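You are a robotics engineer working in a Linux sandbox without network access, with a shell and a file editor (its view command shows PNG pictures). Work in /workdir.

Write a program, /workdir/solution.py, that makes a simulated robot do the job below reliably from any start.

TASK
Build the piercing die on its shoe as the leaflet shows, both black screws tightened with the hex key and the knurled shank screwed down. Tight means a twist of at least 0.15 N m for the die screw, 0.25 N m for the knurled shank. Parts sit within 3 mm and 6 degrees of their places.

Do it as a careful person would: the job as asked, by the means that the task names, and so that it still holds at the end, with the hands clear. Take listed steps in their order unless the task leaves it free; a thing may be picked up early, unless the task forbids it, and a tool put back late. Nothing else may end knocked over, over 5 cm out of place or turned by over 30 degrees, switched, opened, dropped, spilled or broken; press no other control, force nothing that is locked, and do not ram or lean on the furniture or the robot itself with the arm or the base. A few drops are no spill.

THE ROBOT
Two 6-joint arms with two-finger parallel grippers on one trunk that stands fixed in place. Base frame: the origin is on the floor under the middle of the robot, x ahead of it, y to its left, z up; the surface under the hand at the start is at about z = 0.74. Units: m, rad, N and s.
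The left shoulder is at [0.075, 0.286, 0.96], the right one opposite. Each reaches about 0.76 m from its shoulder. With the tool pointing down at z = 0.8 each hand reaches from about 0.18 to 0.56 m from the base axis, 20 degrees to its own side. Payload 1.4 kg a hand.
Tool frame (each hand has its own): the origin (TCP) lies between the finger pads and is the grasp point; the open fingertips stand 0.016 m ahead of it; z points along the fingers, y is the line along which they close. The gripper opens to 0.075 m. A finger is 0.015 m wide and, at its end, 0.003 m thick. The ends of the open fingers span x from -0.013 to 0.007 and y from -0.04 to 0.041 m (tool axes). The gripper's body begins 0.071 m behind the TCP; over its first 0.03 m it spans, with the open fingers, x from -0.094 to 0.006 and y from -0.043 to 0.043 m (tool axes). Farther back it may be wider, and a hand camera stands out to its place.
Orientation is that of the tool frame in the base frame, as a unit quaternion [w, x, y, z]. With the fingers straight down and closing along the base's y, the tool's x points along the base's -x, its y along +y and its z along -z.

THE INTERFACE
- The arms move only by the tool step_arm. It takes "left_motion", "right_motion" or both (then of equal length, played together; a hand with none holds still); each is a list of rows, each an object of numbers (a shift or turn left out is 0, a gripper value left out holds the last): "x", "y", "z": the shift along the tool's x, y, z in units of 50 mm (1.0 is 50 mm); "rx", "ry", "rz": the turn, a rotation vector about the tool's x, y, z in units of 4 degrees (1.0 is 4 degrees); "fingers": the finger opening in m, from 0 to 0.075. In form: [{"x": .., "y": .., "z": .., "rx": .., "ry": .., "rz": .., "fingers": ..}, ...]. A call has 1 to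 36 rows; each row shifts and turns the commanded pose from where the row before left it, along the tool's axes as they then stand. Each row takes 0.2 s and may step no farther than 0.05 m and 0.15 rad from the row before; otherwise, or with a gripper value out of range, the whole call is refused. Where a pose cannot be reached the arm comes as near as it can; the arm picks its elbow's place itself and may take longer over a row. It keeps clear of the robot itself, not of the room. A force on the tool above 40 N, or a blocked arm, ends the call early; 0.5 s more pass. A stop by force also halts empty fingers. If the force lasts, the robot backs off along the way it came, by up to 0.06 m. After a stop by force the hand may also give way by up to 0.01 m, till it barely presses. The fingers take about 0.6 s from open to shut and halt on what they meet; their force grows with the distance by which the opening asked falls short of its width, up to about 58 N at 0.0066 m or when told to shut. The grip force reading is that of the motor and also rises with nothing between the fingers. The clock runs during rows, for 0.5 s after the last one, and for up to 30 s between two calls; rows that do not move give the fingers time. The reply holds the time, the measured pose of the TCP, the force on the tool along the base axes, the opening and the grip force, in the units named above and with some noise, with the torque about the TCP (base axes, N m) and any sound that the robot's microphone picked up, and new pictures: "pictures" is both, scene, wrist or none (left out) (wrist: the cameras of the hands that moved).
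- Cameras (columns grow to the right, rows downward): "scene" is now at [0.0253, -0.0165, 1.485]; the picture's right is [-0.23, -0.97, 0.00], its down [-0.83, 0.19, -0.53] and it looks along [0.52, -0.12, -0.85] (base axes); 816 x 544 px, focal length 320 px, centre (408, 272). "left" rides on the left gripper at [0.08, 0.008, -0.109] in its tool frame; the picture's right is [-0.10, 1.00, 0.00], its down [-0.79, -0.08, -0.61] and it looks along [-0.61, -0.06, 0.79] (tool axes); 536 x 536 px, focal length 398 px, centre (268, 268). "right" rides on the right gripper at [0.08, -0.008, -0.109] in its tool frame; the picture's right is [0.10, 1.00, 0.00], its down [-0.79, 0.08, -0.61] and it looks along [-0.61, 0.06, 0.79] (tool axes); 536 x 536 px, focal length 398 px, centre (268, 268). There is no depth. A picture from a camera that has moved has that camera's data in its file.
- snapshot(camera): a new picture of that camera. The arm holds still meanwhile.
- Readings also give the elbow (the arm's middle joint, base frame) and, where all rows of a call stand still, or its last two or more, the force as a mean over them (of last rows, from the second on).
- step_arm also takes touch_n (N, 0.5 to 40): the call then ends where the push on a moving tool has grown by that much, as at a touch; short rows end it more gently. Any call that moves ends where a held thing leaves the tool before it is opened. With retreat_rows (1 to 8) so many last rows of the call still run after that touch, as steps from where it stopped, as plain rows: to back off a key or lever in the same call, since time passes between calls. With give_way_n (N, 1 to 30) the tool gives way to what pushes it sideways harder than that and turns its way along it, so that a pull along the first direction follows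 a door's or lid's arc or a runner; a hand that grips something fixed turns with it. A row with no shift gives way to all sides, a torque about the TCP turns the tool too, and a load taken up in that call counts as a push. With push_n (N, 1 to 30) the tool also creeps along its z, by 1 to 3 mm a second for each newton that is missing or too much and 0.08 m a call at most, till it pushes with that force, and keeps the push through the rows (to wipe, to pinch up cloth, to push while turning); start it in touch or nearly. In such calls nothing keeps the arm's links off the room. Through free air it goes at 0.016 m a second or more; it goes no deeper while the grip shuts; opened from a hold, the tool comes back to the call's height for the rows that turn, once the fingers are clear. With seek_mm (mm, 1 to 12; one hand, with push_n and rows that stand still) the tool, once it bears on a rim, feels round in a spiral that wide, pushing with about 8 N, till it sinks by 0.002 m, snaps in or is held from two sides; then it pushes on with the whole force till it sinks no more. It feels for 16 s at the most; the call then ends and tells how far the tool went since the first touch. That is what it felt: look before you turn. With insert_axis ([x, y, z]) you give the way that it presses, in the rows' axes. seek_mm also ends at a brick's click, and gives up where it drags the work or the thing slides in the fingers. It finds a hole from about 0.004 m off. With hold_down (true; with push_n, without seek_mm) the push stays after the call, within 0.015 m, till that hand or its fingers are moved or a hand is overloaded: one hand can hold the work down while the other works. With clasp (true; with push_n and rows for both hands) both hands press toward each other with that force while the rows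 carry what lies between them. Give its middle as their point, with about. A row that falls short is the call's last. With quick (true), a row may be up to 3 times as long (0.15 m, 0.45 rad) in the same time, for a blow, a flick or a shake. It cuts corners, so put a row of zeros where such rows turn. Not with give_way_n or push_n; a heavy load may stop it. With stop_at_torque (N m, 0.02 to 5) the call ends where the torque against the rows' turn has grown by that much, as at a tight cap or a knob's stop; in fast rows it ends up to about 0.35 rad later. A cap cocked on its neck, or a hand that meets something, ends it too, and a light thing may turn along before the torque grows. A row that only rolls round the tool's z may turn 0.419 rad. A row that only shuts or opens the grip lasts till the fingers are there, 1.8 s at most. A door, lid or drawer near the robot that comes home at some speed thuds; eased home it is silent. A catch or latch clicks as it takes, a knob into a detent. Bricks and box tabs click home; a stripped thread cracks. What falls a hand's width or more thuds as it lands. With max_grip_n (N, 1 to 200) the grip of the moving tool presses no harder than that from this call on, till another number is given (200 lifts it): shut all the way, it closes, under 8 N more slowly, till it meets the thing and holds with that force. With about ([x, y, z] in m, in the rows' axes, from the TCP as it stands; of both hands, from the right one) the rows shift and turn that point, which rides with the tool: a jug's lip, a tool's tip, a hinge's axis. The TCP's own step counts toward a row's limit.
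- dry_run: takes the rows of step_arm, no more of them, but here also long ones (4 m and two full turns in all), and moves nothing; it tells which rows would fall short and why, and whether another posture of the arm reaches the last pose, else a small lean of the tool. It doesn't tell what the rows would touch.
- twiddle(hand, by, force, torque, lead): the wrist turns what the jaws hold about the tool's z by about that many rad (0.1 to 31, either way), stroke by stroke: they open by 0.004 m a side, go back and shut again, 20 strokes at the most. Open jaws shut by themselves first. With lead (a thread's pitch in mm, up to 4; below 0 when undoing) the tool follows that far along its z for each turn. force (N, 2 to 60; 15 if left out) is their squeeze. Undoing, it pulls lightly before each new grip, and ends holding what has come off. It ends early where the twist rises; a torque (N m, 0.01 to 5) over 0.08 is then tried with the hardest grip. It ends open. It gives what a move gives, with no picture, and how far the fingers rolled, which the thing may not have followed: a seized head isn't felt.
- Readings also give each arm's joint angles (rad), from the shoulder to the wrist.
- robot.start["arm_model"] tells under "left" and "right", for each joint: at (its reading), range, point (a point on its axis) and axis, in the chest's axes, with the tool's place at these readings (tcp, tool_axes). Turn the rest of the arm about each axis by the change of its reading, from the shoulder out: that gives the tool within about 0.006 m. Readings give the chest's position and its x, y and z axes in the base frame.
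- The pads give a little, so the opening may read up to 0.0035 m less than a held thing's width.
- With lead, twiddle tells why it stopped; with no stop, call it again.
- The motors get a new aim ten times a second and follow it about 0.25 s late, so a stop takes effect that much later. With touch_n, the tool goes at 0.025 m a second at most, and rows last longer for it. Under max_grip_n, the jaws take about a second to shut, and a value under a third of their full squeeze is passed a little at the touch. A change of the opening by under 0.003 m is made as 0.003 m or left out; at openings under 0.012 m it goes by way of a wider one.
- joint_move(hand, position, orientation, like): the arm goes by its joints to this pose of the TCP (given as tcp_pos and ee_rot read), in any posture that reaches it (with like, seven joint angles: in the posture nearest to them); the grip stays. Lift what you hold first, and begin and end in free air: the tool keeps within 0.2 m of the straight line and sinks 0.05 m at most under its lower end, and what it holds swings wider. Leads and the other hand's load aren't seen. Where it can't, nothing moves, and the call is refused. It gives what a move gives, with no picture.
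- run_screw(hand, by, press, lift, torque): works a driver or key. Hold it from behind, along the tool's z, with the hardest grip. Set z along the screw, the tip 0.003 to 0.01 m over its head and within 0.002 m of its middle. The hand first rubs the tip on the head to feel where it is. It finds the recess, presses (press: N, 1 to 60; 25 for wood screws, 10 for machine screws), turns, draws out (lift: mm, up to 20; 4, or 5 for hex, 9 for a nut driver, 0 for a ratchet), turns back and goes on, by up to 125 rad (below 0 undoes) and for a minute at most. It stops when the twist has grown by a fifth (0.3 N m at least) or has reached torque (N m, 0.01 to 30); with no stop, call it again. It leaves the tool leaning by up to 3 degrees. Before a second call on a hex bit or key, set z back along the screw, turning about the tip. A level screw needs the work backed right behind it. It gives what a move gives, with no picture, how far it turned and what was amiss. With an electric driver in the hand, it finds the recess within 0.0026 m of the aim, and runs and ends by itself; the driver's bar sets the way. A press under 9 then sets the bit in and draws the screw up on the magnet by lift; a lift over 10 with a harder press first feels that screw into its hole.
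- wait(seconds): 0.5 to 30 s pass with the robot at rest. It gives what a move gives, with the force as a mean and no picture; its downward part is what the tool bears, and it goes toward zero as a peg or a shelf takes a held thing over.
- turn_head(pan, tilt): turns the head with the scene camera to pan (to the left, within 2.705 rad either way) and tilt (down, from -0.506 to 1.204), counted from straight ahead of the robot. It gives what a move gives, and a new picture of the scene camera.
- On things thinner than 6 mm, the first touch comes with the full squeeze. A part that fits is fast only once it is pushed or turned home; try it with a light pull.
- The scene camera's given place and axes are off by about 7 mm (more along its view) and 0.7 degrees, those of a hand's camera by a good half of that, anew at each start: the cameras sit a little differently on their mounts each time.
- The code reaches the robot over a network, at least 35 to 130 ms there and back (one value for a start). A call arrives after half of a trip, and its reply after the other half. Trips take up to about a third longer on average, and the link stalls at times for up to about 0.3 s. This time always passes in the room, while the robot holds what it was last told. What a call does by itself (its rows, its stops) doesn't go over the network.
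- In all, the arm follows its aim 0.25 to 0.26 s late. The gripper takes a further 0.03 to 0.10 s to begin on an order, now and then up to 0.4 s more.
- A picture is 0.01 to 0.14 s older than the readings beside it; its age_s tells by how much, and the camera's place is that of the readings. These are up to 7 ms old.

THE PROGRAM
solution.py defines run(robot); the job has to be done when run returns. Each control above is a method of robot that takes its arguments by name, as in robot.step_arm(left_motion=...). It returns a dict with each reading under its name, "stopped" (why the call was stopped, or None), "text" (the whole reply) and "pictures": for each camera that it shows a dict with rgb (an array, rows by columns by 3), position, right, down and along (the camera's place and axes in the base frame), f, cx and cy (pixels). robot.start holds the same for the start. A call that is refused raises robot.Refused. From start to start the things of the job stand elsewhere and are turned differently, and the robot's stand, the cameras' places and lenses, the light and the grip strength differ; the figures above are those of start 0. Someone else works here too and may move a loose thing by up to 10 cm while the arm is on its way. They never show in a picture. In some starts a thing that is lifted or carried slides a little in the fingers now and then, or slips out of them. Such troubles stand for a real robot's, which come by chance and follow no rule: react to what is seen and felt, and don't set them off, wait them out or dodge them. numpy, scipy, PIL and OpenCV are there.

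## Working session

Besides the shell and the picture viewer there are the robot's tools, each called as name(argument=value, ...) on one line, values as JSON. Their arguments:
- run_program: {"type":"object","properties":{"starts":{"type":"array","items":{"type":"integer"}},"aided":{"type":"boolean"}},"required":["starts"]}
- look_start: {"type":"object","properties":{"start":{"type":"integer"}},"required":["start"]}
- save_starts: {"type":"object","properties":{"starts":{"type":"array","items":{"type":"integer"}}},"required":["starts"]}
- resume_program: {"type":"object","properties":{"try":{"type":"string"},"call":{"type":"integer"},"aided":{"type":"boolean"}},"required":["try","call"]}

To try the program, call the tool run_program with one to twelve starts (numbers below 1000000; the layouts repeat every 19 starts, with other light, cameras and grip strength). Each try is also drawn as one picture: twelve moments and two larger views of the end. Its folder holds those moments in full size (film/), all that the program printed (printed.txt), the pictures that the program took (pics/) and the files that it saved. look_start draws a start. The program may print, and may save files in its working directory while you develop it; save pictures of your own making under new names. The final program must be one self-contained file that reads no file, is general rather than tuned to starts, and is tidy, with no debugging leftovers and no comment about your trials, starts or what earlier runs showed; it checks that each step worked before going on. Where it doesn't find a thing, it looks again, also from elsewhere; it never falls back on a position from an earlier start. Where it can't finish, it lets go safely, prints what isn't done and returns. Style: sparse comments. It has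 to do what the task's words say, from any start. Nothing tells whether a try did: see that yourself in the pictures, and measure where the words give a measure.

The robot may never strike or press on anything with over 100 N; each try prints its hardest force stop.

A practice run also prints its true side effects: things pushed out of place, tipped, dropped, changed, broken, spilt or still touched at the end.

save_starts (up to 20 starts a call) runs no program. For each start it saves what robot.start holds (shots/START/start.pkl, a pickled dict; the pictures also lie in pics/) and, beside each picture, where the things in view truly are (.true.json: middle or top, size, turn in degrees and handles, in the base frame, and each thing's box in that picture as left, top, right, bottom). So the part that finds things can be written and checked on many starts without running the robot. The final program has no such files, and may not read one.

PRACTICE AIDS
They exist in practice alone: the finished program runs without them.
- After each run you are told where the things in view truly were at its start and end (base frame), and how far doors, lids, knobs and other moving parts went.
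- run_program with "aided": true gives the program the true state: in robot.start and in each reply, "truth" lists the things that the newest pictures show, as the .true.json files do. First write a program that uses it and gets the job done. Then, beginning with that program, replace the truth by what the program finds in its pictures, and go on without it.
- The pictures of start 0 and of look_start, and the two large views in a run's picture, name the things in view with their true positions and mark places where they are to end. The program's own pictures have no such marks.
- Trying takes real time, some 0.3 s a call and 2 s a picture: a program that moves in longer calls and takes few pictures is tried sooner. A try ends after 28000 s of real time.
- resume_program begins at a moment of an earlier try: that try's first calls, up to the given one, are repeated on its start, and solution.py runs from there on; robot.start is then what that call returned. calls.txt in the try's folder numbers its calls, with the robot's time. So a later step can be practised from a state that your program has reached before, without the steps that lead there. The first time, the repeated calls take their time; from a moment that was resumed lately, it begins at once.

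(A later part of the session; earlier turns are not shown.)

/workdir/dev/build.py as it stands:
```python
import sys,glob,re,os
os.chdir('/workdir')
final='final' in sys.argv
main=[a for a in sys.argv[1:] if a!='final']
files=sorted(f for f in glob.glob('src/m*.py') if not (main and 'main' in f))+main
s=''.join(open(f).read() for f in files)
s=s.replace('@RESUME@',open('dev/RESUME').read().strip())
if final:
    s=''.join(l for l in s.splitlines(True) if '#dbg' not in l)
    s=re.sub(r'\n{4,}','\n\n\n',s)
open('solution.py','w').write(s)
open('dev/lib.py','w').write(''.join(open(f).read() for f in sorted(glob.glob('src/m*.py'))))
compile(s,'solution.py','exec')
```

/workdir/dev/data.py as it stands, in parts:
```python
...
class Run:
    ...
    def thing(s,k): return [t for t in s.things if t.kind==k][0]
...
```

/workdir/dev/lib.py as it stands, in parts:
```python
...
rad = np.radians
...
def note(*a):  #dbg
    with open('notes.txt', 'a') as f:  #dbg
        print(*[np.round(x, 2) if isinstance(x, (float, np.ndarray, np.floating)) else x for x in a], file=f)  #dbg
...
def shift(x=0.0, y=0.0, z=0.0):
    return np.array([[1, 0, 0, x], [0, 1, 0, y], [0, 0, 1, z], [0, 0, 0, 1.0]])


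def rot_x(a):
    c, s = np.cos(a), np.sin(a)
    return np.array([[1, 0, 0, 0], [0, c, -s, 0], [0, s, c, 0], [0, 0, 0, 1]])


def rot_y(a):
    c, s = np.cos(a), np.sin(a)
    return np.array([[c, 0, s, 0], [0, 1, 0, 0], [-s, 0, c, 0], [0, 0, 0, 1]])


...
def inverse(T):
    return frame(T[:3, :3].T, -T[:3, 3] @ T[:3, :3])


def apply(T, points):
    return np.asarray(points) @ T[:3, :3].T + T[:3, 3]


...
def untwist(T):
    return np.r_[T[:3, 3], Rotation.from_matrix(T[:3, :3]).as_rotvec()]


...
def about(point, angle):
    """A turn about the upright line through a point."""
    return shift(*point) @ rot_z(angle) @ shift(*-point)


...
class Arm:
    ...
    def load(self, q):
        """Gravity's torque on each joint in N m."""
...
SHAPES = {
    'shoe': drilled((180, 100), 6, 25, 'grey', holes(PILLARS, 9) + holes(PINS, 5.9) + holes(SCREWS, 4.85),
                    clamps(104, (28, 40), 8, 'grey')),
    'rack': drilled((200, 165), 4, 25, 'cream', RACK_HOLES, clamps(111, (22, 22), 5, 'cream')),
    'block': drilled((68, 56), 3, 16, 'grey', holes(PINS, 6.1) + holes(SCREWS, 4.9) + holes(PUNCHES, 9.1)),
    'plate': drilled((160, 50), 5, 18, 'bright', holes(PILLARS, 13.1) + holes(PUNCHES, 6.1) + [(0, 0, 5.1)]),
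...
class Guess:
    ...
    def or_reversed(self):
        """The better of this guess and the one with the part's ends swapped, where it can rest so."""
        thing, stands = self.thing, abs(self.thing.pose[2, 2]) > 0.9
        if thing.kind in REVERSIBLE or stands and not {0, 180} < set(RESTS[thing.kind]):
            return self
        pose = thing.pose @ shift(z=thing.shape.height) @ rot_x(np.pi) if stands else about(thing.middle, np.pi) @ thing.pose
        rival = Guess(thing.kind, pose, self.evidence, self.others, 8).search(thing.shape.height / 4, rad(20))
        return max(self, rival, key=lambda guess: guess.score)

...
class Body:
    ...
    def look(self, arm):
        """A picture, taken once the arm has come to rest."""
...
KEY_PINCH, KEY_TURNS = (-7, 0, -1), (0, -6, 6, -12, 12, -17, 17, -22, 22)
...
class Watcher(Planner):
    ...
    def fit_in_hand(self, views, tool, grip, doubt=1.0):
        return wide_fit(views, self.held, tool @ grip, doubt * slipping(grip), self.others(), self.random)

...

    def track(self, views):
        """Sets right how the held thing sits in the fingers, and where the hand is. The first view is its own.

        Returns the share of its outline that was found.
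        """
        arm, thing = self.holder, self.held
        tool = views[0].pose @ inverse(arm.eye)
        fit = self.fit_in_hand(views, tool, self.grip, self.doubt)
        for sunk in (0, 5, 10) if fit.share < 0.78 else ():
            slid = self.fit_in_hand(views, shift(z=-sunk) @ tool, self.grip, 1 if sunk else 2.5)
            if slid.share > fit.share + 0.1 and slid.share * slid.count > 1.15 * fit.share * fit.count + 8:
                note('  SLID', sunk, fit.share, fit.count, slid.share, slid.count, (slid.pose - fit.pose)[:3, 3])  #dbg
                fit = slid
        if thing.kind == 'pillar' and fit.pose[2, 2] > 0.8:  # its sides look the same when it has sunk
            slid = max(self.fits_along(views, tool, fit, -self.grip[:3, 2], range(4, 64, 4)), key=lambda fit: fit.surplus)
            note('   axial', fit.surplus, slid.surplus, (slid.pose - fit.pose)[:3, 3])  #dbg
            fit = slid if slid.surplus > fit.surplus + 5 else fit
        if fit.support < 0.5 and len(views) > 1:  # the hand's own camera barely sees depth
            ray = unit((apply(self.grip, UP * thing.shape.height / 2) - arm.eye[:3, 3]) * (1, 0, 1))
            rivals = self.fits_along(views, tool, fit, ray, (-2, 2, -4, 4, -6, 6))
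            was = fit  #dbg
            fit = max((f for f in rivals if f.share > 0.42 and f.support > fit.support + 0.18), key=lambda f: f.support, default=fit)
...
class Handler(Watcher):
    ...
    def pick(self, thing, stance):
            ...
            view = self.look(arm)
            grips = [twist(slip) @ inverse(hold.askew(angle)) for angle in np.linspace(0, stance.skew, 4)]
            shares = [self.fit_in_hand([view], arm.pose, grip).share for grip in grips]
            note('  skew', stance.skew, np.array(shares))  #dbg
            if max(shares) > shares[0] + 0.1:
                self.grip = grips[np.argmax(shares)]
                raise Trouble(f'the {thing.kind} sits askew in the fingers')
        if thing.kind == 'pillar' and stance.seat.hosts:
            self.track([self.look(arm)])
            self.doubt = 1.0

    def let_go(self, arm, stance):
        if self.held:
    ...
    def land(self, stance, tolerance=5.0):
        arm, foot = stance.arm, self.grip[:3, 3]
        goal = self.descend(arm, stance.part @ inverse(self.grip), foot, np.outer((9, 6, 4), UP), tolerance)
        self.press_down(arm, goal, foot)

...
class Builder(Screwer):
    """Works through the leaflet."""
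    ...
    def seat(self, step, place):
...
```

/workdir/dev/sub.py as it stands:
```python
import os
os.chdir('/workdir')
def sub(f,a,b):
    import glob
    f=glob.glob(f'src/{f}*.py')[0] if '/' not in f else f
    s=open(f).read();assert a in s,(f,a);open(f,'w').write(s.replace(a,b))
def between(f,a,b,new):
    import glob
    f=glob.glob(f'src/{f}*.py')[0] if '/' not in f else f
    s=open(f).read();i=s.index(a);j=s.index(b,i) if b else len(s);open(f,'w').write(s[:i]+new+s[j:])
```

```bash
cd /workdir; export OMP_NUM_THREADS=1; PYTHONPATH=dev python - <<'E'
from sub import *
sub('m4d_',"""        pose = thing.pose @ shift(z=thing.shape.height) @ rot_x(np.pi) if stands else about(thing.middle, np.pi) @ thing.pose
""","""        pivot = apply(thing.pose, thing.shape.solids[-1].pose[:3, 3]) if thing.kind == 'key' else thing.middle
        pose = thing.pose @ shift(z=thing.shape.height) @ rot_x(np.pi) if stands else about(pivot, np.pi) @ thing.pose
""")
E
for s in 144 137 139 136 141; do echo == $s; sed -n '/^key plan/,$p' runs/075_start$s/notes.txt | grep -v "wide\|host" | head -24; done; cat src/m4_edges.py | sed -n 60,185p
```

```text
== 144
key plan 15.39 right tilt 56.0 12 [126, 126]
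  sight key 0.96 117 [ 2.04 -1.37  0.83] 0.36
   miss [ 0.2  -0.61 -0.64]
  grip 17.2 18 [ 0.07  0.2  -0.94 -0.08  0.16  0.06]
  vantages 100 [(286, 140, 22), (277, 90, 14)] barred 1
   track 3 0.52 306 [ 6.21 -5.88 -1.08] arm [ 6.28 -2.13 -0.52] [0.55 0.4  0.32]
  held [-0.96  0.5   0.67] 2.51 
TROUBLE not noticed
  return key 2.83 stand 12.0
  way back 10.0 0.24 0.3
  NO vantages
  SLID 0 0.54 124 0.87 110 [ 0.83 -2.51  1.9 ]
   track 1 0.87 110 [ 0.95 -3.09  1.17] arm [ 0.  0. -0.] [2.98 2.   2.04]
   miss [-0.85 -0.42 -1.09]
   down -1.58 -1 [-1.52  2.97] F [ 0.6 -0.9  1.1] 0.9
   track 1 0.8 106 [2.37 0.86 0.66] arm [2.35 1.02 0.59] [1.2  0.35 0.41]
  foot [  1.09   0.36 -21.27]
  sight key 0.3 105 [ 0.76  0.39 -0.79] -1.91
LOST the key is not where it was
sweep 61 13 4 0
  part key [ 517.   -604.11    9.  ] 90 0.79 2400 6.45
== state 276 stow
key plan right 1.05 0.78 tilt 180 [ -0.   -10.28  55.8 ] drop 0 [ 517.   -604.11    9.  ] to [303.28 133.28   9.  ]
  spot key q 0.35 0.68 share 0.28 163 [-8.  1.  0.] [ 2.17  0.62 -0.46 -1.47]
== 137
key plan 12.79 right tilt 40.0 6 [126, 126]
  sight key 0.88 112 [ 0.49  1.06 -0.32] -0.67
   miss [-0.22  0.2  -0.57]
  grip 17.3 18 [-0.7   0.14  0.33 -0.13  0.02 -0.07]
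  vantages 100 [(286, 85, 17), (329, 179, 20)] barred 1
   track 3 0.54 356 [-1.61  6.03 -1.03] arm [-2.76 -0.7  -0.79] [0.47 0.28 0.28]
  held [-5.4   0.91  0.25] 0.73 
TROUBLE not noticed
  return key 2.13 stand 12.0
  way back 10.0 0.2 0.3
  vantages 62 [(420, 126, 15), (474, 97, 15)] barred 1
   track 3 0.61 256 [ 0.93  0.12 -0.36] arm [ 0.7   1.26 -1.11] [0.81 0.26 0.39]
   miss [ 0.73 -0.14  0.03]
   down 17.54 13.11 [ 0.82 -1.73] F [1.1 1.3 4.8] 0.3
   track 3 0.65 241 [0.31 0.76 2.47] arm [0.93 2.25 1.23] [0.53 0.26 0.31]
  foot [ 3.8  -2.17 -1.08]
  PECK 0.0 0.0 inf
  SLID 0 0.62 245 0.9 220 [  9.1  -19.99   0.45]
   track 3 0.9 220 [  8.09 -19.93  -1.93] arm [-0.03  1.35 -1.35] [0.61 0.23 0.37]
   miss [ 0.52  0.37 -1.97]
   down -0.05 -1 [-3.09  1.81] F [1.9 0.9 3.4] -1.6
   track 3 0.86 207 [-0.52  1.74 -0.08] arm [0.01 1.67 0.48] [0.8  0.24 0.3 ]
  foot [ -1.14   2.4  -19.6 ]
  sight key 0.89 123 [-2.41  2.5   0.68] -0.16
== 139
key plan 14.72 right tilt 48.0 17 [126, 126]
  sight key 0.96 153 [ 1.36 -2.92 -1.47] 0.57
   miss [ 0.33 -0.39  0.09]
  grip 17.5 18 [-0.09  0.74 -0.08  0.05  0.19  0.12]
  vantages 100 [(286, 92, 17), (329, -175, 20)] barred 1
  STOP left None [('left hand out of reach, approached as far as the arm can', 'row 35 (row 35: the arm would meet the other arm; short by 0.006 m and 0.07 rad)')] [-0.2  0.9 -0.7] 74.9
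   track 3 0.54 323 [-3.95  6.21 -3.76] arm [-4.43  3.18 -2.58] [0.5  0.36 0.32]
  held [-2.78  0.14  1.15] 0.47 
TROUBLE not noticed
  return key 3.55 stand 17.0
  way back 10.0 0.12 0.3
  vantages 88 [(565, 95, 17), (410, 139, 14)] barred 1
  SLID 0 0.69 206 0.89 220 [ 20.65 -18.45   0.88]
   track 3 0.89 220 [ 14.6  -25.79  -0.61] arm [ 3.59 -5.76 -0.36] [0.9  0.34 0.49]
   miss [-1.4  -0.55 -1.51]
   miss [ 1.11 -0.06 -1.48]
   down 11.78 6.25 [-4.01  0.41] F [-8.7  3.6  8.6] -1.3
  SLID 10 0.72 210 0.83 233 [ 2.23 -3.81  1.  ]
   track 3 0.83 233 [ 1.26 -0.84  1.7 ] arm [0.91 0.25 0.15] [0.73 0.25 0.33]
  foot [ 0.68 -1.75 -9.89]
  PECK 0.0 0.0 inf
   track 3 0.85 220 [ 0.02  0.44 -3.66] arm [ 1.43 -0.24 -3.19] [0.62 0.25 0.41]
   miss [ 1.84 -0.28 -0.7 ]
   miss [ 0.36 -0.42 -0.6 ]
== 136
key plan 11.01 right tilt 16.0 0 [126, 126]
  sight key 0.88 103 [1.17 2.05 0.68] -0.04
   miss [-0.33  0.7  -0.61]
  grip 17.2 18 [-1.3   0.12  0.12 -0.11  0.21  0.09]
  vantages 100 [(330, 151, 21)] barred 0
   track 2 0.26 158 [-0.41 10.23  2.13] arm [0. 0. 0.] [0.73 0.4  0.47]
  held [-0.  0.  0.] 0.0 
TROUBLE the key has slipped in the fingers
  lay down [ 494.94 -313.55  102.11] 0.3
   track 1 0.16 79 [-1.22 -1.83  0.84] arm [0. 0. 0.] [2.14 0.28 0.82]
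   miss [ 0.31 -0.8  -0.2 ]
   down -0.7 -1 [-0.56  2.25] F [-1.4  0.   0.8] 0.7
sweep 82 10 0 0
  part key [ 573.06 -314.85    9.  ] 90 2.13 6307 7.69
== state 228 stow
key plan right 0.77 0.45 tilt -180 [ 0.    7.96 59.16] drop 0 [ 573.06 -314.85    9.  ] to [ 495. -379.    9.]
  spot key q 1.6 0.97 share 0.84 201 [0. 1. 0.] [ 0.62 -1.23  0.79 -0.25]
   miss [-0.37  0.04 -0.15]
  grip 5.6 6.75 [ 0.45  0.57 -0.28 -0.23  0.28 -0.02]
   track 1 0.85 137 [ 0.13  0.49 -1.95] arm [-0. -0. -0.] [0.13 0.93 0.08]
   miss [0.29 0.13 0.99]
   down 1.74 -1 [-0.64 -0.65] F [-3.6 -0.1  3.3] 0.3
key plan right 1.04 2.77 tilt 0 [ 0.    9.96 79.91] drop 0 [ 495. -320.    9.] to [446.04 124.95   6.  ]
  spot key q 2.22 1.0 share 0.94 123 [-1. -2.  0.] [-0.29 -0.25 -0.55  0.03]
== 141
key plan 13.27 right tilt 40.0 12 [126, 126]
  sight key 0.92 149 [ 0.22 -1.45 -0.93] 0.24
   miss [ 0.36 -0.39  1.09]
  grip 17.1 18 [ 0.65  0.22  1.43  0.11  0.25 -0.07]
  vantages 100 [(286, 95, 17), (305, 175, 17)] barred 1
   track 3 0.45 350 [-0.43  1.79  0.57] arm [-1.54  1.22 -1.29] [0.46 0.3  0.29]
  held [ 0.25  1.3  -1.86] 0.33 
TROUBLE the key has slipped in the fingers
  lay down [ 360.12 -420.31   97.9 ] 0.3
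  SLID 0 0.57 141 0.97 110 [  5.51 -16.54  11.29]
   track 1 0.97 110 [  4.96 -16.45  11.53] arm [ 0.  0. -0.] [0.35 0.07 0.14]
   blocked [-0.78  5.94 -5.63] [0. 0. 6.] [-1.2  4.1 20.5]
GAVE UP the right hand lands on something
== state 208 
  return key 3.84 stand 22.0
  way back 20.0 0.13 0.3
  vantages 100 [(437, 97, 12)] barred 0
  lag left [ 1.55 -0.62 -5.02] [-0.23 -0.22 -0.9 ] None
   track 2 0.59 165 [ 0.35 -0.11 -0.69] arm [ 0.11  0.02 -0.75] [0.58 0.32 0.52]
   miss [ 0.5  -0.61 -3.28]
   down 30.34 24.92 [-1.11  0.95] F [-0.5 -0.2  7.5] 3
  PECK 0.0 0.0 inf
   track 2 0.58 161 [-0.48  0.55 -0.29] arm [-0.17  0.32 -0.57] [0.84 0.31 0.52]
   miss [ 0.92 -0.05 -2.97]

def motions(views, thing, pose, freedom):
    """How a thing moves in each view, and last in the world: by its freedom, and by each camera's play."""
    count = freedom.shape[1]
    ways = np.zeros((len(views) + 1, 6, count + 3 * len(views)))
    ways[..., :count] = freedom
    for i, view in enumerate(views):
        columns, play = slice(count + 3 * i, count + 3 * i + 3), pose[:3, :3].T @ view.play
        ways[i, :3, columns] -= play
        if view.carries is thing:
            ways[:, :3, columns] += play
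    return ways


class Fit:
    """A thing's pose fitted to edges in some views.

    The pose moves along the columns of freedom (twists in the thing's frame, each as long as its
    expected error). Gives the share of edge points that were matched, the support that the views
    after the first one lend, and the information gained.
    """

    def __init__(self, views, thing, pose, freedom, others=(), reaches=(6, 4, 2, 2), start=0.0):
        ways = motions(views, thing, pose, freedom)
        size = ways.shape[2]
        moved = np.zeros(size) + start
        self.poses, self.share, self.support = [pose @ twist(x) for x in ways @ moved], 0.0, 0.0
        images = [view.image for view in views]
        for reach in reaches:
            terms = [self.match(*seen, thing, others, reach) for seen in zip(views, images, self.poses)]
            J, offsets, strength = (np.concatenate(column) for column in zip(*terms))
            self.count = len(offsets)
            if self.count < 12:
                self.share = self.support = 0.0
                break
            # Blur makes a part look a little thicker or thinner, in each view by its own amount.
            swell = np.repeat(0.4 * (thing.kind in PARTS) * np.eye(len(views)), [len(term[1]) for term in terms], 0)
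            A = np.c_[np.vstack([term[0] @ way for term, way in zip(terms, ways)]), swell]
            step = np.zeros(A.shape[1])
            for scale in (reach / 1.5, reach / 3, reach / 5, reach / 5):
                weights = np.clip(strength / 6 - 0.4, 0, 1) / (scale ** 2 + (offsets - A @ step) ** 2) / 4
                covariance = np.linalg.inv(A.T * weights @ A + np.eye(len(step)))
                step = covariance @ (A.T * weights @ offsets - np.pad(moved, (0, len(views))))
            moved += step[:size]
            self.poses = [T @ twist(x) for T, x in zip(self.poses, ways @ step[:size])]
            matched = (abs(offsets - A @ step) < 0.8) & (strength > 4)
            later = matched[len(terms[0][1]):]
            self.share, self.support = matched.mean(), later.sum() / (len(later) + 5)
            self.information, self.covariance = J.T * weights @ J, ways[-1] @ covariance[:size, :size] @ ways[-1].T
        self.pose, self.plays = self.poses[-1], moved[freedom.shape[1]:]
        self.surplus = (self.share - 0.45) * self.count
        self.moved = moved[:freedom.shape[1]]  #dbg

    @staticmethod
    def match(view, image, pose, thing, others, reach):
        points, tangents = edge_points(view, thing, pose, others)
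        T = inverse(view.pose) @ pose
        local = apply(T, points)
        pixels = view.pixels(local)
        normals = unit(view.pixels(apply(T, points + 0.1 * tangents)) - pixels)[:, ::-1] * (-1, 1)
        offsets, strength = find_edges(image, pixels, normals, reach)
        depth = np.maximum(local[:, 2:], 1)
        pull = np.c_[normals, -(normals * local[:, :2] / depth).sum(1)] * view.f / depth @ T[:3, :3]
        return np.c_[pull, np.cross(points, pull)], offsets, strength


def wide_fit(views, thing, pose, freedom, others, random):
    """The better of the fits from a pose and from the most promising one farther off."""
    ways, outlines = motions(views, thing, pose, freedom), []
    for view in views:
        points, tangents = (a[::2] for a in edge_points(view, thing, pose, others))
        along = unit(view.project(apply(pose, points + 0.1 * tangents)) - view.project(apply(pose, points)))
        outlines.append((points, 1.5 * along[:, ::-1] * (-1, 1), cv2.GaussianBlur(view.image, (0, 0), 1)))
    best = np.zeros(ways.shape[2])
    for block in (slice(freedom.shape[1]), slice(freedom.shape[1], None)) * 2:
        draws = np.tile(best, (1200, 1))
        draws[1:, block] = random.normal(size=draws[1:, block].shape) * random.uniform(0.3, 3, (1199, 1))
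        score = -1.5 * (draws ** 2).sum(1)
        for view, way, (points, across, image) in zip(views, ways, outlines):
            moves = (draws @ way.T)[:, None]
            pixels = view.project(apply(pose, points + moves[..., :3] + np.cross(moves[..., 3:], points)))
            score += np.minimum(norm(sample(image, pixels + across) - sample(image, pixels - across), axis=2), 30).sum(1)
        best = draws[score.argmax()]
    near, far = (Fit(views, thing, pose, freedom, others, (reach, 3, 2, 2), start) for reach, start in ((6, 0), (3, best)))
    note('    wide', near.share, near.count, far.share, far.count)  #dbg
    return far if far.share * far.count ** 0.5 > 1.03 * near.share * near.count ** 0.5 else near


def freedom(pose, *motions):
    """Twists in a thing's frame for motions in the world: (direction, size) or (axis, size, point)."""
    columns = [np.r_[np.multiply(m[0], m[1]), 0, 0, 0] if len(m) == 2
               else m[1] * np.r_[np.cross(m[2], m[0]), m[0]] for m in motions]
    return adjoint(inverse(pose)) @ np.array(columns).T


def sliding(thing, pose, mm, angle, lift=0.01):
    middle = apply(pose, UP * thing.shape.height / 2)
    return freedom(pose, ((1, 0, 0), mm), ((0, 1, 0), mm), (UP, lift), (UP, angle, middle))


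def slipping(grip):
    """The ways in which a held thing may sit otherwise in the fingers."""
    return adjoint(inverse(grip) @ shift(z=8)) @ np.diag([1.5, 0.5, 1.5, 0.006, 0.025, 0.006])


def loose(mm, angle):
    return np.diag([mm] * 3 + [angle] * 3)


def register(view, thing, others, span):
    """Fits the pose of a big thing that may lie span pixels from where it is expected."""
    if span < 8:
        return Fit([view], thing, thing.pose, loose(3, 0.015), others, (span, 3, 2, 2))
    image = view.image
    slope = np.sqrt((cv2.Sobel(image, -1, 1, 0) ** 2 + cv2.Sobel(image, -1, 0, 1) ** 2).sum(2))
    slope = cv2.GaussianBlur(np.minimum(slope, 100), (0, 0), 2) * view.free
    offsets = np.mgrid[-span:span + 1:2, -span:span + 1:2].reshape(2, -1).T
    fits = []
    for turn in (0, -0.05, 0.05) if span > 25 else (0,):
        pose = thing.pose @ rot_z(turn)
        points = edge_points(view, thing, pose, others)[0]
        if len(points):
            best = offsets[sample(slope, view.project(apply(pose, points)) + offsets[:, None]).mean(1).argmax()]
            pose = shift(*view.pose[:3, :2] @ best * apply(inverse(view.pose), pose[:3, 3])[2] / view.f) @ pose
        fits.append(Fit([view], thing, pose, loose(15, 0.05), others, (8, 6, 4, 3, 2, 2)))
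    return max(fits, key=lambda fit: fit.share)
```

```bash
cd /workdir; cat src/m7_plan.py
```

```text
# ---------------------------------------------------------------- choosing grasps

# Which solids of a part the fingers may take, and how far under their tops.
GRIPPED = {'pin': {0: (7, 10, 14)}, 'button': {1: (3, 5), 0: (7, 10)}, 'screw': {1: (2.5, 4.5), 0: (11, 14)},
           'pillar': {0: (18, 35, 55)}, 'spring': {0: (10, 18)}, 'bush': {1: (3, 5), 0: (8, 11)},
           'punch': {1: (4, 6), 0: (15,)}, 'shank': {2: (10, 18), 1: (5,)}, 'block': {0: (6, 8)}, 'plate': {0: (8, 10)},
           'key': {0: (25, 40)}}
PINCHES = ((4, 14), (3, 13), (1.5, 11), (0, 8), (-3, 3))
KEY_PINCH, KEY_TURNS = (-7, 0, -1), (0, -6, 6, -12, 12, -17, 17, -22, 22)


def on_pads(points):
    x, z = points[:, 0], points[:, 2]
    return (x < 6) & (z < 15) & (z > -12) & (x > np.interp(-z, -FINGER[:, 0], FINGER[:, 1]) + 1)


class Hold:
    """A way to hold a part: the tool's pose in the part's frame, and the width between the fingers."""

    def __init__(self, pose, pinch, width, cost):
        self.pose, self.pinch, self.width, self.cost = pose, pinch, width, cost

    def askew(self, angle):
        """The tool's pose for a grip in which the jaws swing the part round by an angle."""
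        point = apply(self.pose, self.pinch)
        return shift(*point) @ rot_x(angle) @ shift(*-point) @ self.pose


HANDLE_HOLDS = [Hold(shift(z=105) @ pointing(0, rad(tilt)) @ shift(*np.negative(KEY_PINCH)), KEY_PINCH, 18, (tilt / 30) ** 2)
                for tilt in range(-16, 73, 8)]


@cache
def holds(kind):
    shape, found = SHAPES[kind], HANDLE_HOLDS * (kind == 'key')
    itself = Obstacles([Thing(kind, np.eye(4))])
    finger, hand = hand_cloud(0)
    for index, depths in GRIPPED[kind].items():
        solid = shape.solids[index]
        middle, half = solid.pose[2, 3], solid.half
        ways = [(np.pi / 2, 2 * half[0], 8)] if kind == 'key' else [(0, 2 * half[1], 0), (np.pi / 2, 2 * half[0], 2)][:1 + (kind == 'block')]
        span = np.arange(0.25 - half[2], half[2], 0.5)
        face = np.array(list(product([0] if solid.round else (-6, -3, 0, 3, 6), [0], middle + span)))
        tilts = [t for t in (*range(-160, 161, 8), 52, 60) if solid.round or abs(t) < 65]
        for (turn, width, extra), tilt, depth, (x, z) in product(ways, tilts, depths, PINCHES):
            T = rot_z(turn) @ shift(z=middle + half[2] - depth) @ pointing(0, rad(tilt)) @ shift(-x, 0, -z)
            contact = on_pads(apply(inverse(T), apply(rot_z(turn), face))).mean() * 2 * half[2]
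            cloud = np.vstack([finger + (0, width / 2 + 3, 0, 0), hand])
            collar = itself.each(apply(T, finger[:, :3] + (0, width / 2, 0)))[itself.half[:, 0, 0] > half[0]]
            if contact > 4 and (collar > 2.5).all() and (itself.distance(apply(T, cloud[:, :3]), 70) - cloud[:, 3]).min() > 1:
                found.append(Hold(T, (x, 0, z), width, extra + 14 / min(contact, 20) + max(z - 11, 0) ** 2 / 6))
    if shape.round and shape.height < 66:
        for side, (x, z) in product((-1, 1), PINCHES[:4]):
            T = shift(z=shape.height / 2) @ rot_x(side * np.pi / 2) @ shift(-x, 0, -z)
            found.append(Hold(T, (x, 0, z), shape.height, 4 + z / 4))
    return found


def variants(kind, pose, step):
    """The poses in which a part looks the same."""
    shape = SHAPES[kind]
    if not shape.round:
        turns = KEY_TURNS if kind == 'key' and pose[2, 2] > 0.9 else (0,)
        return [pose @ rot_z(rad(end + turn)) for end, turn in product((0, 180), turns)]
    if pose[2, 2] < -0.9 and kind in REVERSIBLE:
        pose = pose @ shift(z=shape.height) @ rot_x(np.pi)
    if abs(pose[2, 2]) > 0.9:
        return [pose @ rot_z(rad(a)) for a in range(0, 360, step)]
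    ends = [pose] + [pose @ shift(z=shape.height) @ rot_x(np.pi)] * (kind in REVERSIBLE)
    return [T @ rot_z(np.arctan2(T[2, 1], T[2, 0]) + rad(a)) for T in ends for a in (*range(0, 360, 15), -7, 7, 173, 187)]


class Seat:
    """A pose for a part: on a flat top, or in or on hosts, which it meets at the height of their mouth."""

    topples = False  #dbg
    def __init__(self, pose, hosts=(), mouth=None, topples=False):
        self.pose, self.hosts, self.mouth, self.topples = pose, hosts, mouth, topples

    @property
    def depth(self):
        return self.mouth - self.pose[2, 3]

    @property
    def entry(self):
        return np.r_[self.pose[:2, 3], self.mouth]


class Stance:
    """Where a hand stands at a seat, how far it rises from there, how early it lets go and how wide it opens."""
    astray, turn = np.zeros(3), 0.0

    def __init__(self, seat, arm, hold, tool, rise, drop, opening, cost, skew=0.0):
        self.seat, self.arm, self.hold, self.tool, self.skew = seat, arm, hold, tool, skew
        self.part = tool @ inverse(hold.askew(skew))
        self.rise, self.drop, self.opening, self.cost = rise, drop, opening, cost

    @property
    def away(self):
        """The empty hand's way out of the grip: up, or back where the key's handle is over the fingers."""
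        overhung = self.hold.width < 7 and self.part[2, 2] > 0.9
        return -45 * unit(self.tool[:3, 2] * (1, 1, 0)) if overhung else self.rise * UP


class Site:
    """The ways in which the hands can come straight down on a part in a seat."""

    def __init__(self, body, thing, seat, drops=(0,), others=None, skews=(0,), step=15, hold=None):
        self.body, self.seat, self.drops, self.known = body, seat, drops, {}
        pose = seat.pose
        self.holds, parts = [hold] if hold else holds(thing.kind), np.array(variants(thing.kind, pose, step))
        others = others or body.others(thing)
        self.firm = Obstacles([t for t in others if t.firm])
        self.loose = Obstacles([t for t in others if not t.firm])
        self.tools = tools = np.concatenate([parts @ np.array([h.askew(a) if a else h.pose for h in self.holds])[:, None]
                                             for a in skews], 1)
        top = apply(pose, thing.shape.vertices)[:, 2].max()
        self.rises = np.maximum(top + 26 - tools[..., 2, 3], 20 if seat.mouth is None else seat.depth + 12)
        tilt, lean = np.arccos(-tools[..., 2, 2].clip(-1, 1)), abs(tools[..., 2, 1])
        usable = (tilt < 1.45) & (lean < 0.6)
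        self.skews = np.repeat(skews, len(parts))
        awkward = 1.35 * tilt ** 2 + 8 * lean + 10 * abs(self.skews)
        if not thing.shape.round:
            awkward += np.tile((4 * parts[:, :3, 0] @ pose[:3, 1]) ** 2, len(skews))
        ends = np.array([tools[usable]] * 2)
        ends[1, :, 2, 3] += self.rises[usable]
        self.strain = {}
        for arm in body.arms:
            margin = np.zeros(usable.shape)
            margin[usable] = arm.margin(ends).min(0)
            self.strain[arm] = np.where(margin > 0.015, 0.12 / margin.clip(0.01, 0.6) + awkward, np.inf)

    def stance(self, arm, index):
        if (arm, index) not in self.known:
            self.known[arm, index] = self.search(arm, index)
        return self.known[arm, index]

    def search(self, arm, index):
        hold, strain, best = self.holds[index], self.strain[arm][index], None
        for i in np.argsort(strain)[:np.isfinite(strain).sum()]:
            for drop, room in product(self.drops, (7, 3.5, 2)):
                cost = strain[i] + 10 / room ** 2 + drop / 6
                if best and best.cost < cost + 0.1:
                    continue
                opening, rise = min(hold.width + 2 * room, 75), self.rises[index, i]
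                cost += self.crowding(arm, self.body.cloud(arm, opening, hold.width), shift(z=drop) @ self.tools[index, i], rise - drop)
                if cost < (best.cost if best else 50):
                    best = Stance(self.seat, arm, hold, self.tools[index, i], rise, drop, opening, cost, self.skews[i])
        return best

    def crowding(self, arm, cloud, T, rise):
        points, radii = apply(T, cloud[:, :3]), cloud[:, 3]
        if (points[:, 2] - radii).min() < -0.5:
            return np.inf
        firm, loose = min(6, 6 * ((points[:, 2] + 0.5) / (radii + 0.5)).min() - 5.5), 12
        for z in np.linspace(0, rise, 2 + int(rise / 22)):
            firm = min(firm, (self.firm.distance(points + z * UP, 60) - radii).min())
            if firm < -1.5:
                return np.inf
            loose = min(loose, (self.loose.distance(points + z * UP, 65) - radii).min())
            if loose < 0.8:
                return np.inf
        berth = min(self.body.berth(arm, cloud, shift(z=z) @ T) for z in (0, rise))
        if berth < 0:
            return np.inf
        return 1.8 / max(firm, 0.5) + 3 * max(0.5 - firm, 0) + 12 / loose - 1.3 + 0.3 * max(14 - berth, 0)

    def best_cost(self):
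        """The cost of the handiest stance."""
        best = transfer(self, self)
        return best[0] / 2 if best else np.inf


def transfer(source, target, bound=40.0):
    """The cheapest pair of stances that carries a part from one site to another, with its cost."""
    arms, best = list(source.strain), None
    least = np.array([source.strain[arm].min(1) + target.strain[arm].min(1) for arm in arms])
    least += [hold.cost + 0.5 for hold in source.holds]
    for side, index in zip(*np.unravel_index(np.argsort(least, None), least.shape)):
        if least[side, index] > bound:
            break
        if (a := source.stance(arms[side], index)) and (b := target.stance(arms[side], index)):
            if a.hold.cost + a.cost + b.cost < bound:
                bound = a.hold.cost + a.cost + b.cost
                best = (bound, a, b)
    return best


class Planner(Surveyor):
    """Finds a way to bring a part to a site, with a stop between where one grasp cannot do it."""

    def free_places(self, thing, count, keep_out=()):
        """Clear places on the bench, spread out, the handiest first."""
        grid = np.mgrid[180:700:15, -800:800:15, 10:11].reshape(3, -1).T.astype(float)
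        size = max(thing.shape.radius, thing.shape.height / 2)
        grid = grid[self.on_bench(grid, 35 + size)]
        obstacles = Obstacles([*self.others(thing), *keep_out])
        room = np.minimum(obstacles.distance(grid, 200), obstacles.distance(grid + 40 * UP, 200)) - size
        reach = np.array([norm(grid[:, :2] - arm.base[:2], axis=1) for arm in self.arms])
        cost = 900 / np.clip(room, 1, 70) + np.maximum(reach - 400, 0).sum(0) / 12 + np.maximum(300 - reach, 0).sum(0) / 4
        cost[room < 14] = np.inf
        places = []
        while len(places) < count and np.isfinite(cost.min()):
            places.append(grid[cost.argmin(), :2])
            cost[norm(grid[:, :2] - places[-1], axis=1) < 70] = np.inf
        return places

    def rack_seats(self, thing, keep_out=()):
        """The free holes of the rack in which a part can stand."""
        taken, shape = Obstacles([t for t in self.things if not t.firm and t is not self.held] + list(keep_out)), thing.shape
        foot = shape.solids[0]
        for (x, y, z, radius), yaw in product(self.rack.shape.holes, range(0, 1 if shape.round else 180, 30)):
            pose = self.rack.pose @ flat(x, y, rad(yaw), max(6, z - 2 * foot.half[2]))
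            if foot.half[0] + 0.2 < radius < foot.half[0] + 2 and taken.distance(apply(pose, shape.skin)).min() > 8:
                yield Seat(pose, [self.rack], z)

    def stops(self, thing, keep_out):
        """Sites where a part can be set down on its way, each with a price for the risk."""
        kind, shape = thing.kind, thing.shape
        others = self.others(thing) + [Thing('die', self.shoe.pose)]
        for seat in self.rack_seats(thing, keep_out) if kind in ('shank', 'pillar', 'screw', 'key') else ():
            yield Site(self, thing, seat, (0, 4, 8), others), 1
        stands = thing.pose[2, 2] > 0.9 and (0 in RESTS[kind] or kind == 'key')
        on_head = thing.pose[2, 2] < -0.9 and kind not in REVERSIBLE
        for (x, y), tilt in product(self.free_places(thing, 6, keep_out), RESTS[kind]):
            if tilt == 0 or not stands and tilt < 180:
                topples = on_head and tilt > 0  # the hand cannot lean far enough to lay it flat
                for yaw in range(0, 360 if tilt else 45 if shape.round else 180, 45):
                    seat = Seat(flat(x, y, rad(yaw)) @ resting(kind, tilt + 18 * topples), topples=topples)
                    yield Site(self, thing, seat, others=others), 1.5 * (tilt > 0)

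    def seat_of(self, thing):
        if thing.seat:
            return Seat(thing.pose, thing.seat.hosts, thing.seat.mouth)
        for holder in (self.rack, self.stand):
            if Obstacles([holder]).distance(thing.pose[None, :3, 3])[0] < -2:
                return Seat(thing.pose, [holder], 25)
        return Seat(thing.pose)

    def source(self, thing, others=None):
        """The site of a part as it lies. Skewed grips are tried where square ones are awkward."""
        for limit, skew, step in ((7, 0, 15), (12, 1, 10), (0, 3, 6)):
            site = Site(self, thing, self.seat_of(thing), (0,), others, 0.2 * np.arange(-skew, skew + 1), step)
            if site.best_cost() < limit:
                break
        return site

    def in_the_way(self, thing):
        """The loose part, or else the key, that makes a part much harder to take, and the space that the hand needs."""
        cost = self.source(thing).best_cost()
        for fixed, gain in ((self.fixed(), 4), ([t for t in self.things if t.firm], 9)):
            free = self.source(thing, [t for t in fixed if t is not thing])
            if free.best_cost() < cost - gain:
                stance = transfer(free, free)[1]
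                cloud, hand = self.cloud(stance.arm, stance.opening), [shift(z=z) @ stance.tool for z in (0, stance.rise)]
                points, radii = np.vstack([apply(T, cloud[:, :3]) for T in hand]), np.tile(cloud[:, 3], 2)
                loose = [t for t in self.others(thing) if t not in fixed]
                blocker = min(loose, key=lambda t: (Obstacles([t]).distance(points, 99) - radii).min())
                return blocker, [Thing('hand', T) for T in hand]
        return None, ()

    def route(self, thing, target, direct=True, keep_out=()):
        """The cost of the best way and the stances of its first leg."""
        source = self.source(thing)
        best = direct and transfer(source, target) or (90.0, None, None)
        floor = source.best_cost() + target.best_cost() + 5
        for site, risk in self.stops(thing, keep_out) if best[0] > floor else ():
            spent = 3 + risk
            if first := transfer(source, site, min(best[0] - spent - 2.5, 40)):
                second = transfer(site, target, min(best[0] - spent - first[0], 40))
                if (total := spent + first[0] + (second[0] if second else 45)) < best[0]:
                    best = (total, *first[1:])
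        return best

    def cut_off(self, thing):
        """Whether the growing die would get between the hands and a part."""
        others, seat = [t for t in self.others(thing) if t.firm], self.seat_of(thing)
        return (Site(self, thing, seat, others=others + [Thing('die', self.shoe.pose)]).best_cost()
                > Site(self, thing, seat, others=others).best_cost() + 2.5)
```

```bash
cd /workdir; export OMP_NUM_THREADS=1; PYTHONPATH=dev python - <<'E'
from sub import *
sub('m8_',"""    def track(self, views):
""","""    def key_fits(self, views, tool):
        \"\"\"Fits of the key from where it may have slid along its handle and swung between the fingers.\"\"\"
        pinch = shift(*KEY_PINCH)
        return [self.fit_in_hand(views, tool, pinch @ rot_y(rad(swing)) @ inverse(pinch) @ self.grip @ shift(slide), 2.0)
                for swing, slide in product(range(-48, 49, 12), range(-30, 31, 15))]

    def track(self, views):
""")
sub('m8_',"""        if thing.kind == 'pillar' and fit.pose[2, 2] > 0.8:""","""        if thing is self.key and min(fit.share, fit.support + (len(views) == 1)) < 0.58:
            slid = max(self.key_fits(views, tool), key=lambda fit: fit.surplus)
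            note('  KEYSLID', fit.share, fit.support, fit.surplus, slid.share, slid.support, slid.surplus, (slid.pose - fit.pose)[:3, 3])  #dbg
            fit = slid if slid.share > max(fit.share + 0.1, 0.6) and slid.surplus > fit.surplus + 20 else fit
        if thing.kind == 'pillar' and fit.pose[2, 2] > 0.8:""")
sub('m8_',"""            self.track([self.look(arm)])
            self.land(stance)
""","""            self.track([self.look(arm)])
            with suppress(*[Trouble] * seat.topples):
                self.land(stance)
""")
E
python dev/build.py dev/x_common.py dev/x_k.py; ls dev; cat dev/lib.py 2>/dev/null | head -20; grep -h "track" runs/072*/notes.txt | wc -l
```

```text
RESUME
__pycache__
at.py
build.py
c1.py
c2.py
c3.py
cal.pkl
d1.py
d10.py
d11.py
d12.py
d13.py
d2.py
d3.py
d4.py
d5.py
d6.py
d7.py
d8.py
d9.py
data.py
e1.py
e10.py
e11.py
e12.py
e2.py
e3.py
e4.py
e5.py
e6.py
e7.py
e8.py
e9.py
ends.py
f1.py
f2.py
f3.py
f4.py
f5.py
f6.py
g1.py
g2.py
g3.py
g4.py
g5.py
g6.py
g7.py
h1.py
h2.py
h3.py
h4.py
h5.py
h6.py
h7.py
k0.py
k1.py
k2.py
k3.py
k4.py
k5.py
k6.py
k7.py
k8.py
k9.py
kin.py
lib.py
map.py
mont.py
n.sh
notes.txt
offs.pkl
p1.py
p2.py
p3.py
p5.py
p6.py
p7.py
pm.py
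q1.py
res.pkl
s.sh
sec.sh
sh.py
simple.py
src_057
sub.py
t1.py
t2.py
t3.py
t4.py
t5.py
t6.py
t7.py
tz.py
tz2.py
tz3.py
tz4.py
tz5.py
unused.py
vis0.py
w.py
x_a.py
x_b.py
x_c.py
x_cal.py
x_common.py
x_d.py
x_d0.py
x_e.py
x_f.py
x_g.py
x_h.py
x_i.py
x_j.py
x_k.py
x_p.py
x_settle.py
x_survey.py
x_t.py
"""Builds the piercing die on its shoe.

Lengths are in mm. The world frame is the base frame with z = 0 on the bench top.
"""
from collections import Counter
from contextlib import suppress
from functools import cache
from itertools import combinations, compress, pairwise, product

import cv2
import numpy as np
from scipy.optimize import least_squares, milp
from scipy.spatial.transform import Rotation
import pickle, time, os, sys  #dbg

cv2.setNumThreads(1)
rad = np.radians
norm = np.linalg.norm
BENCH = np.array([0, 0, 740.0])
UP = np.array([0, 0, 1.0])
526
```

```bash
cd /workdir/dev; export OMP_NUM_THREADS=1; cat > kt.py <<'E'
import sys,glob,pickle,time,collections
from lib import *
import lib
lib.note=lambda *a:None
np.set_printoptions(precision=2,suppress=True)
groups=collections.defaultdict(list)
for f in sorted(glob.glob(f'/workdir/runs/{sys.argv[1]}/shots/*_track.pkl')): groups[(f.split('/')[3],int(f.split('/')[-1][:4]))].append(f)
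seen=collections.Counter()
for (run,call),fs in groups.items():
    ds=[pickle.load(open(f,'rb')) for f in fs];d=ds[0]
    if d['held'].kind!='key': continue
    seen[run]+=1
    if seen[run]>int(sys.argv[2]): continue
    b=Builder.__new__(Builder);b.things=d['all'];b.held=d['held'];b.grip=d['grip'];b.random=np.random.default_rng(0);b.doubt=.6
    for t in b.things: t.shape=SHAPES[t.kind]
    views=[x['view'] for x in ds]
    for v in views:
        if v.carries is not None: v.carries=b.held
    arm=views[0].arm;tool=views[0].pose@inverse(arm.eye)
    fit=b.fit_in_hand(views,tool,b.grip,1.0)
    t=time.time();out=''
    if min(fit.share,fit.support+(len(views)==1))<float(sys.argv[3]):
        fits=b.key_fits(views,tool);s=max(fits,key=lambda f:f.surplus)
        take=s.share>max(fit.share+.1,.6) and s.surplus>fit.surplus+20
        out=f'-> {s.share:.2f} {s.support:.2f} {s.surplus:.0f} {untwist(inverse(fit.poses[0]@shift(z=105))@s.poses[0]@shift(z=105))*[1,1,1,57,57,57]} {take} {time.time()-t:.1f}s'
    print(run,call,len(views),f'{fit.share:.2f} {fit.support:.2f} {fit.surplus:.0f}',out,flush=True)
E
python kt.py '075*' 3 0.58 & python kt.py '072*' 60 0.58 > /tmp/kt72.txt; wait; wc -l /tmp/kt72.txt; grep -e '->' /tmp/kt72.txt
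```

```text
075_start135 193 2 0.14 0.19 -51 -> 0.82 0.71 64 [29.41 -0.15  0.2  -0.83 -0.21 -0.36] True 3.6s
075_start135 199 1 0.03 0.00 -27 -> 0.98 0.00 31 [29.89 -0.03  0.35 -0.71 -0.76 -0.05] True 2.0s
075_start136 186 2 0.26 0.25 -31 -> 0.84 0.73 69 [25.51  0.46 -0.83  0.19  0.97 -0.32] True 3.8s
075_start136 190 1 0.16 0.00 -23 -> 1.00 0.00 37 [30.21  0.77 -1.58  0.06  0.04 -0.05] True 1.9s
075_start136 243 1 0.84 0.00 52 
075_start137 201 3 0.60 0.62 50 
075_start137 212 3 0.61 0.47 40 -> 0.92 0.85 119 [23.3   0.79 -1.62  0.03  1.07 -1.02] True 6.0s
075_start137 224 3 0.65 0.52 48 -> 0.93 0.87 112 [25.27  0.85 -1.92  0.03  0.81 -0.62] True 5.6s
075_start139 192 3 0.53 0.50 26 -> 0.83 0.76 137 [30.8   0.63 -0.4   0.06  0.67  0.24] True 6.8s
075_start139 205 3 0.92 0.90 103 
075_start139 223 3 0.83 0.62 88 
075_start141 201 3 0.55 0.59 36 -> 0.81 0.81 137 [33.34  0.55 -3.52  0.1   2.34 -0.97] True 5.5s
075_start141 206 1 0.95 0.00 56 
075_start141 217 2 0.61 0.12 27 -> 0.81 0.76 88 [ 28.45   1.08 -22.36  -0.66  19.42   0.42] True 4.2s
075_start144 211 3 0.59 0.57 44 -> 0.85 0.82 163 [26.49  1.15  0.11  0.37 -2.02 -0.02] True 7.3s
075_start144 217 1 0.91 0.00 50 
075_start144 226 1 0.82 0.00 40 
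330 /tmp/kt72.txt
072_start136 765 2 0.73 0.57 41 -> 0.77 0.61 47 [ 0.02 -0.14  0.    0.1   0.01  0.53] False 4.1s
```

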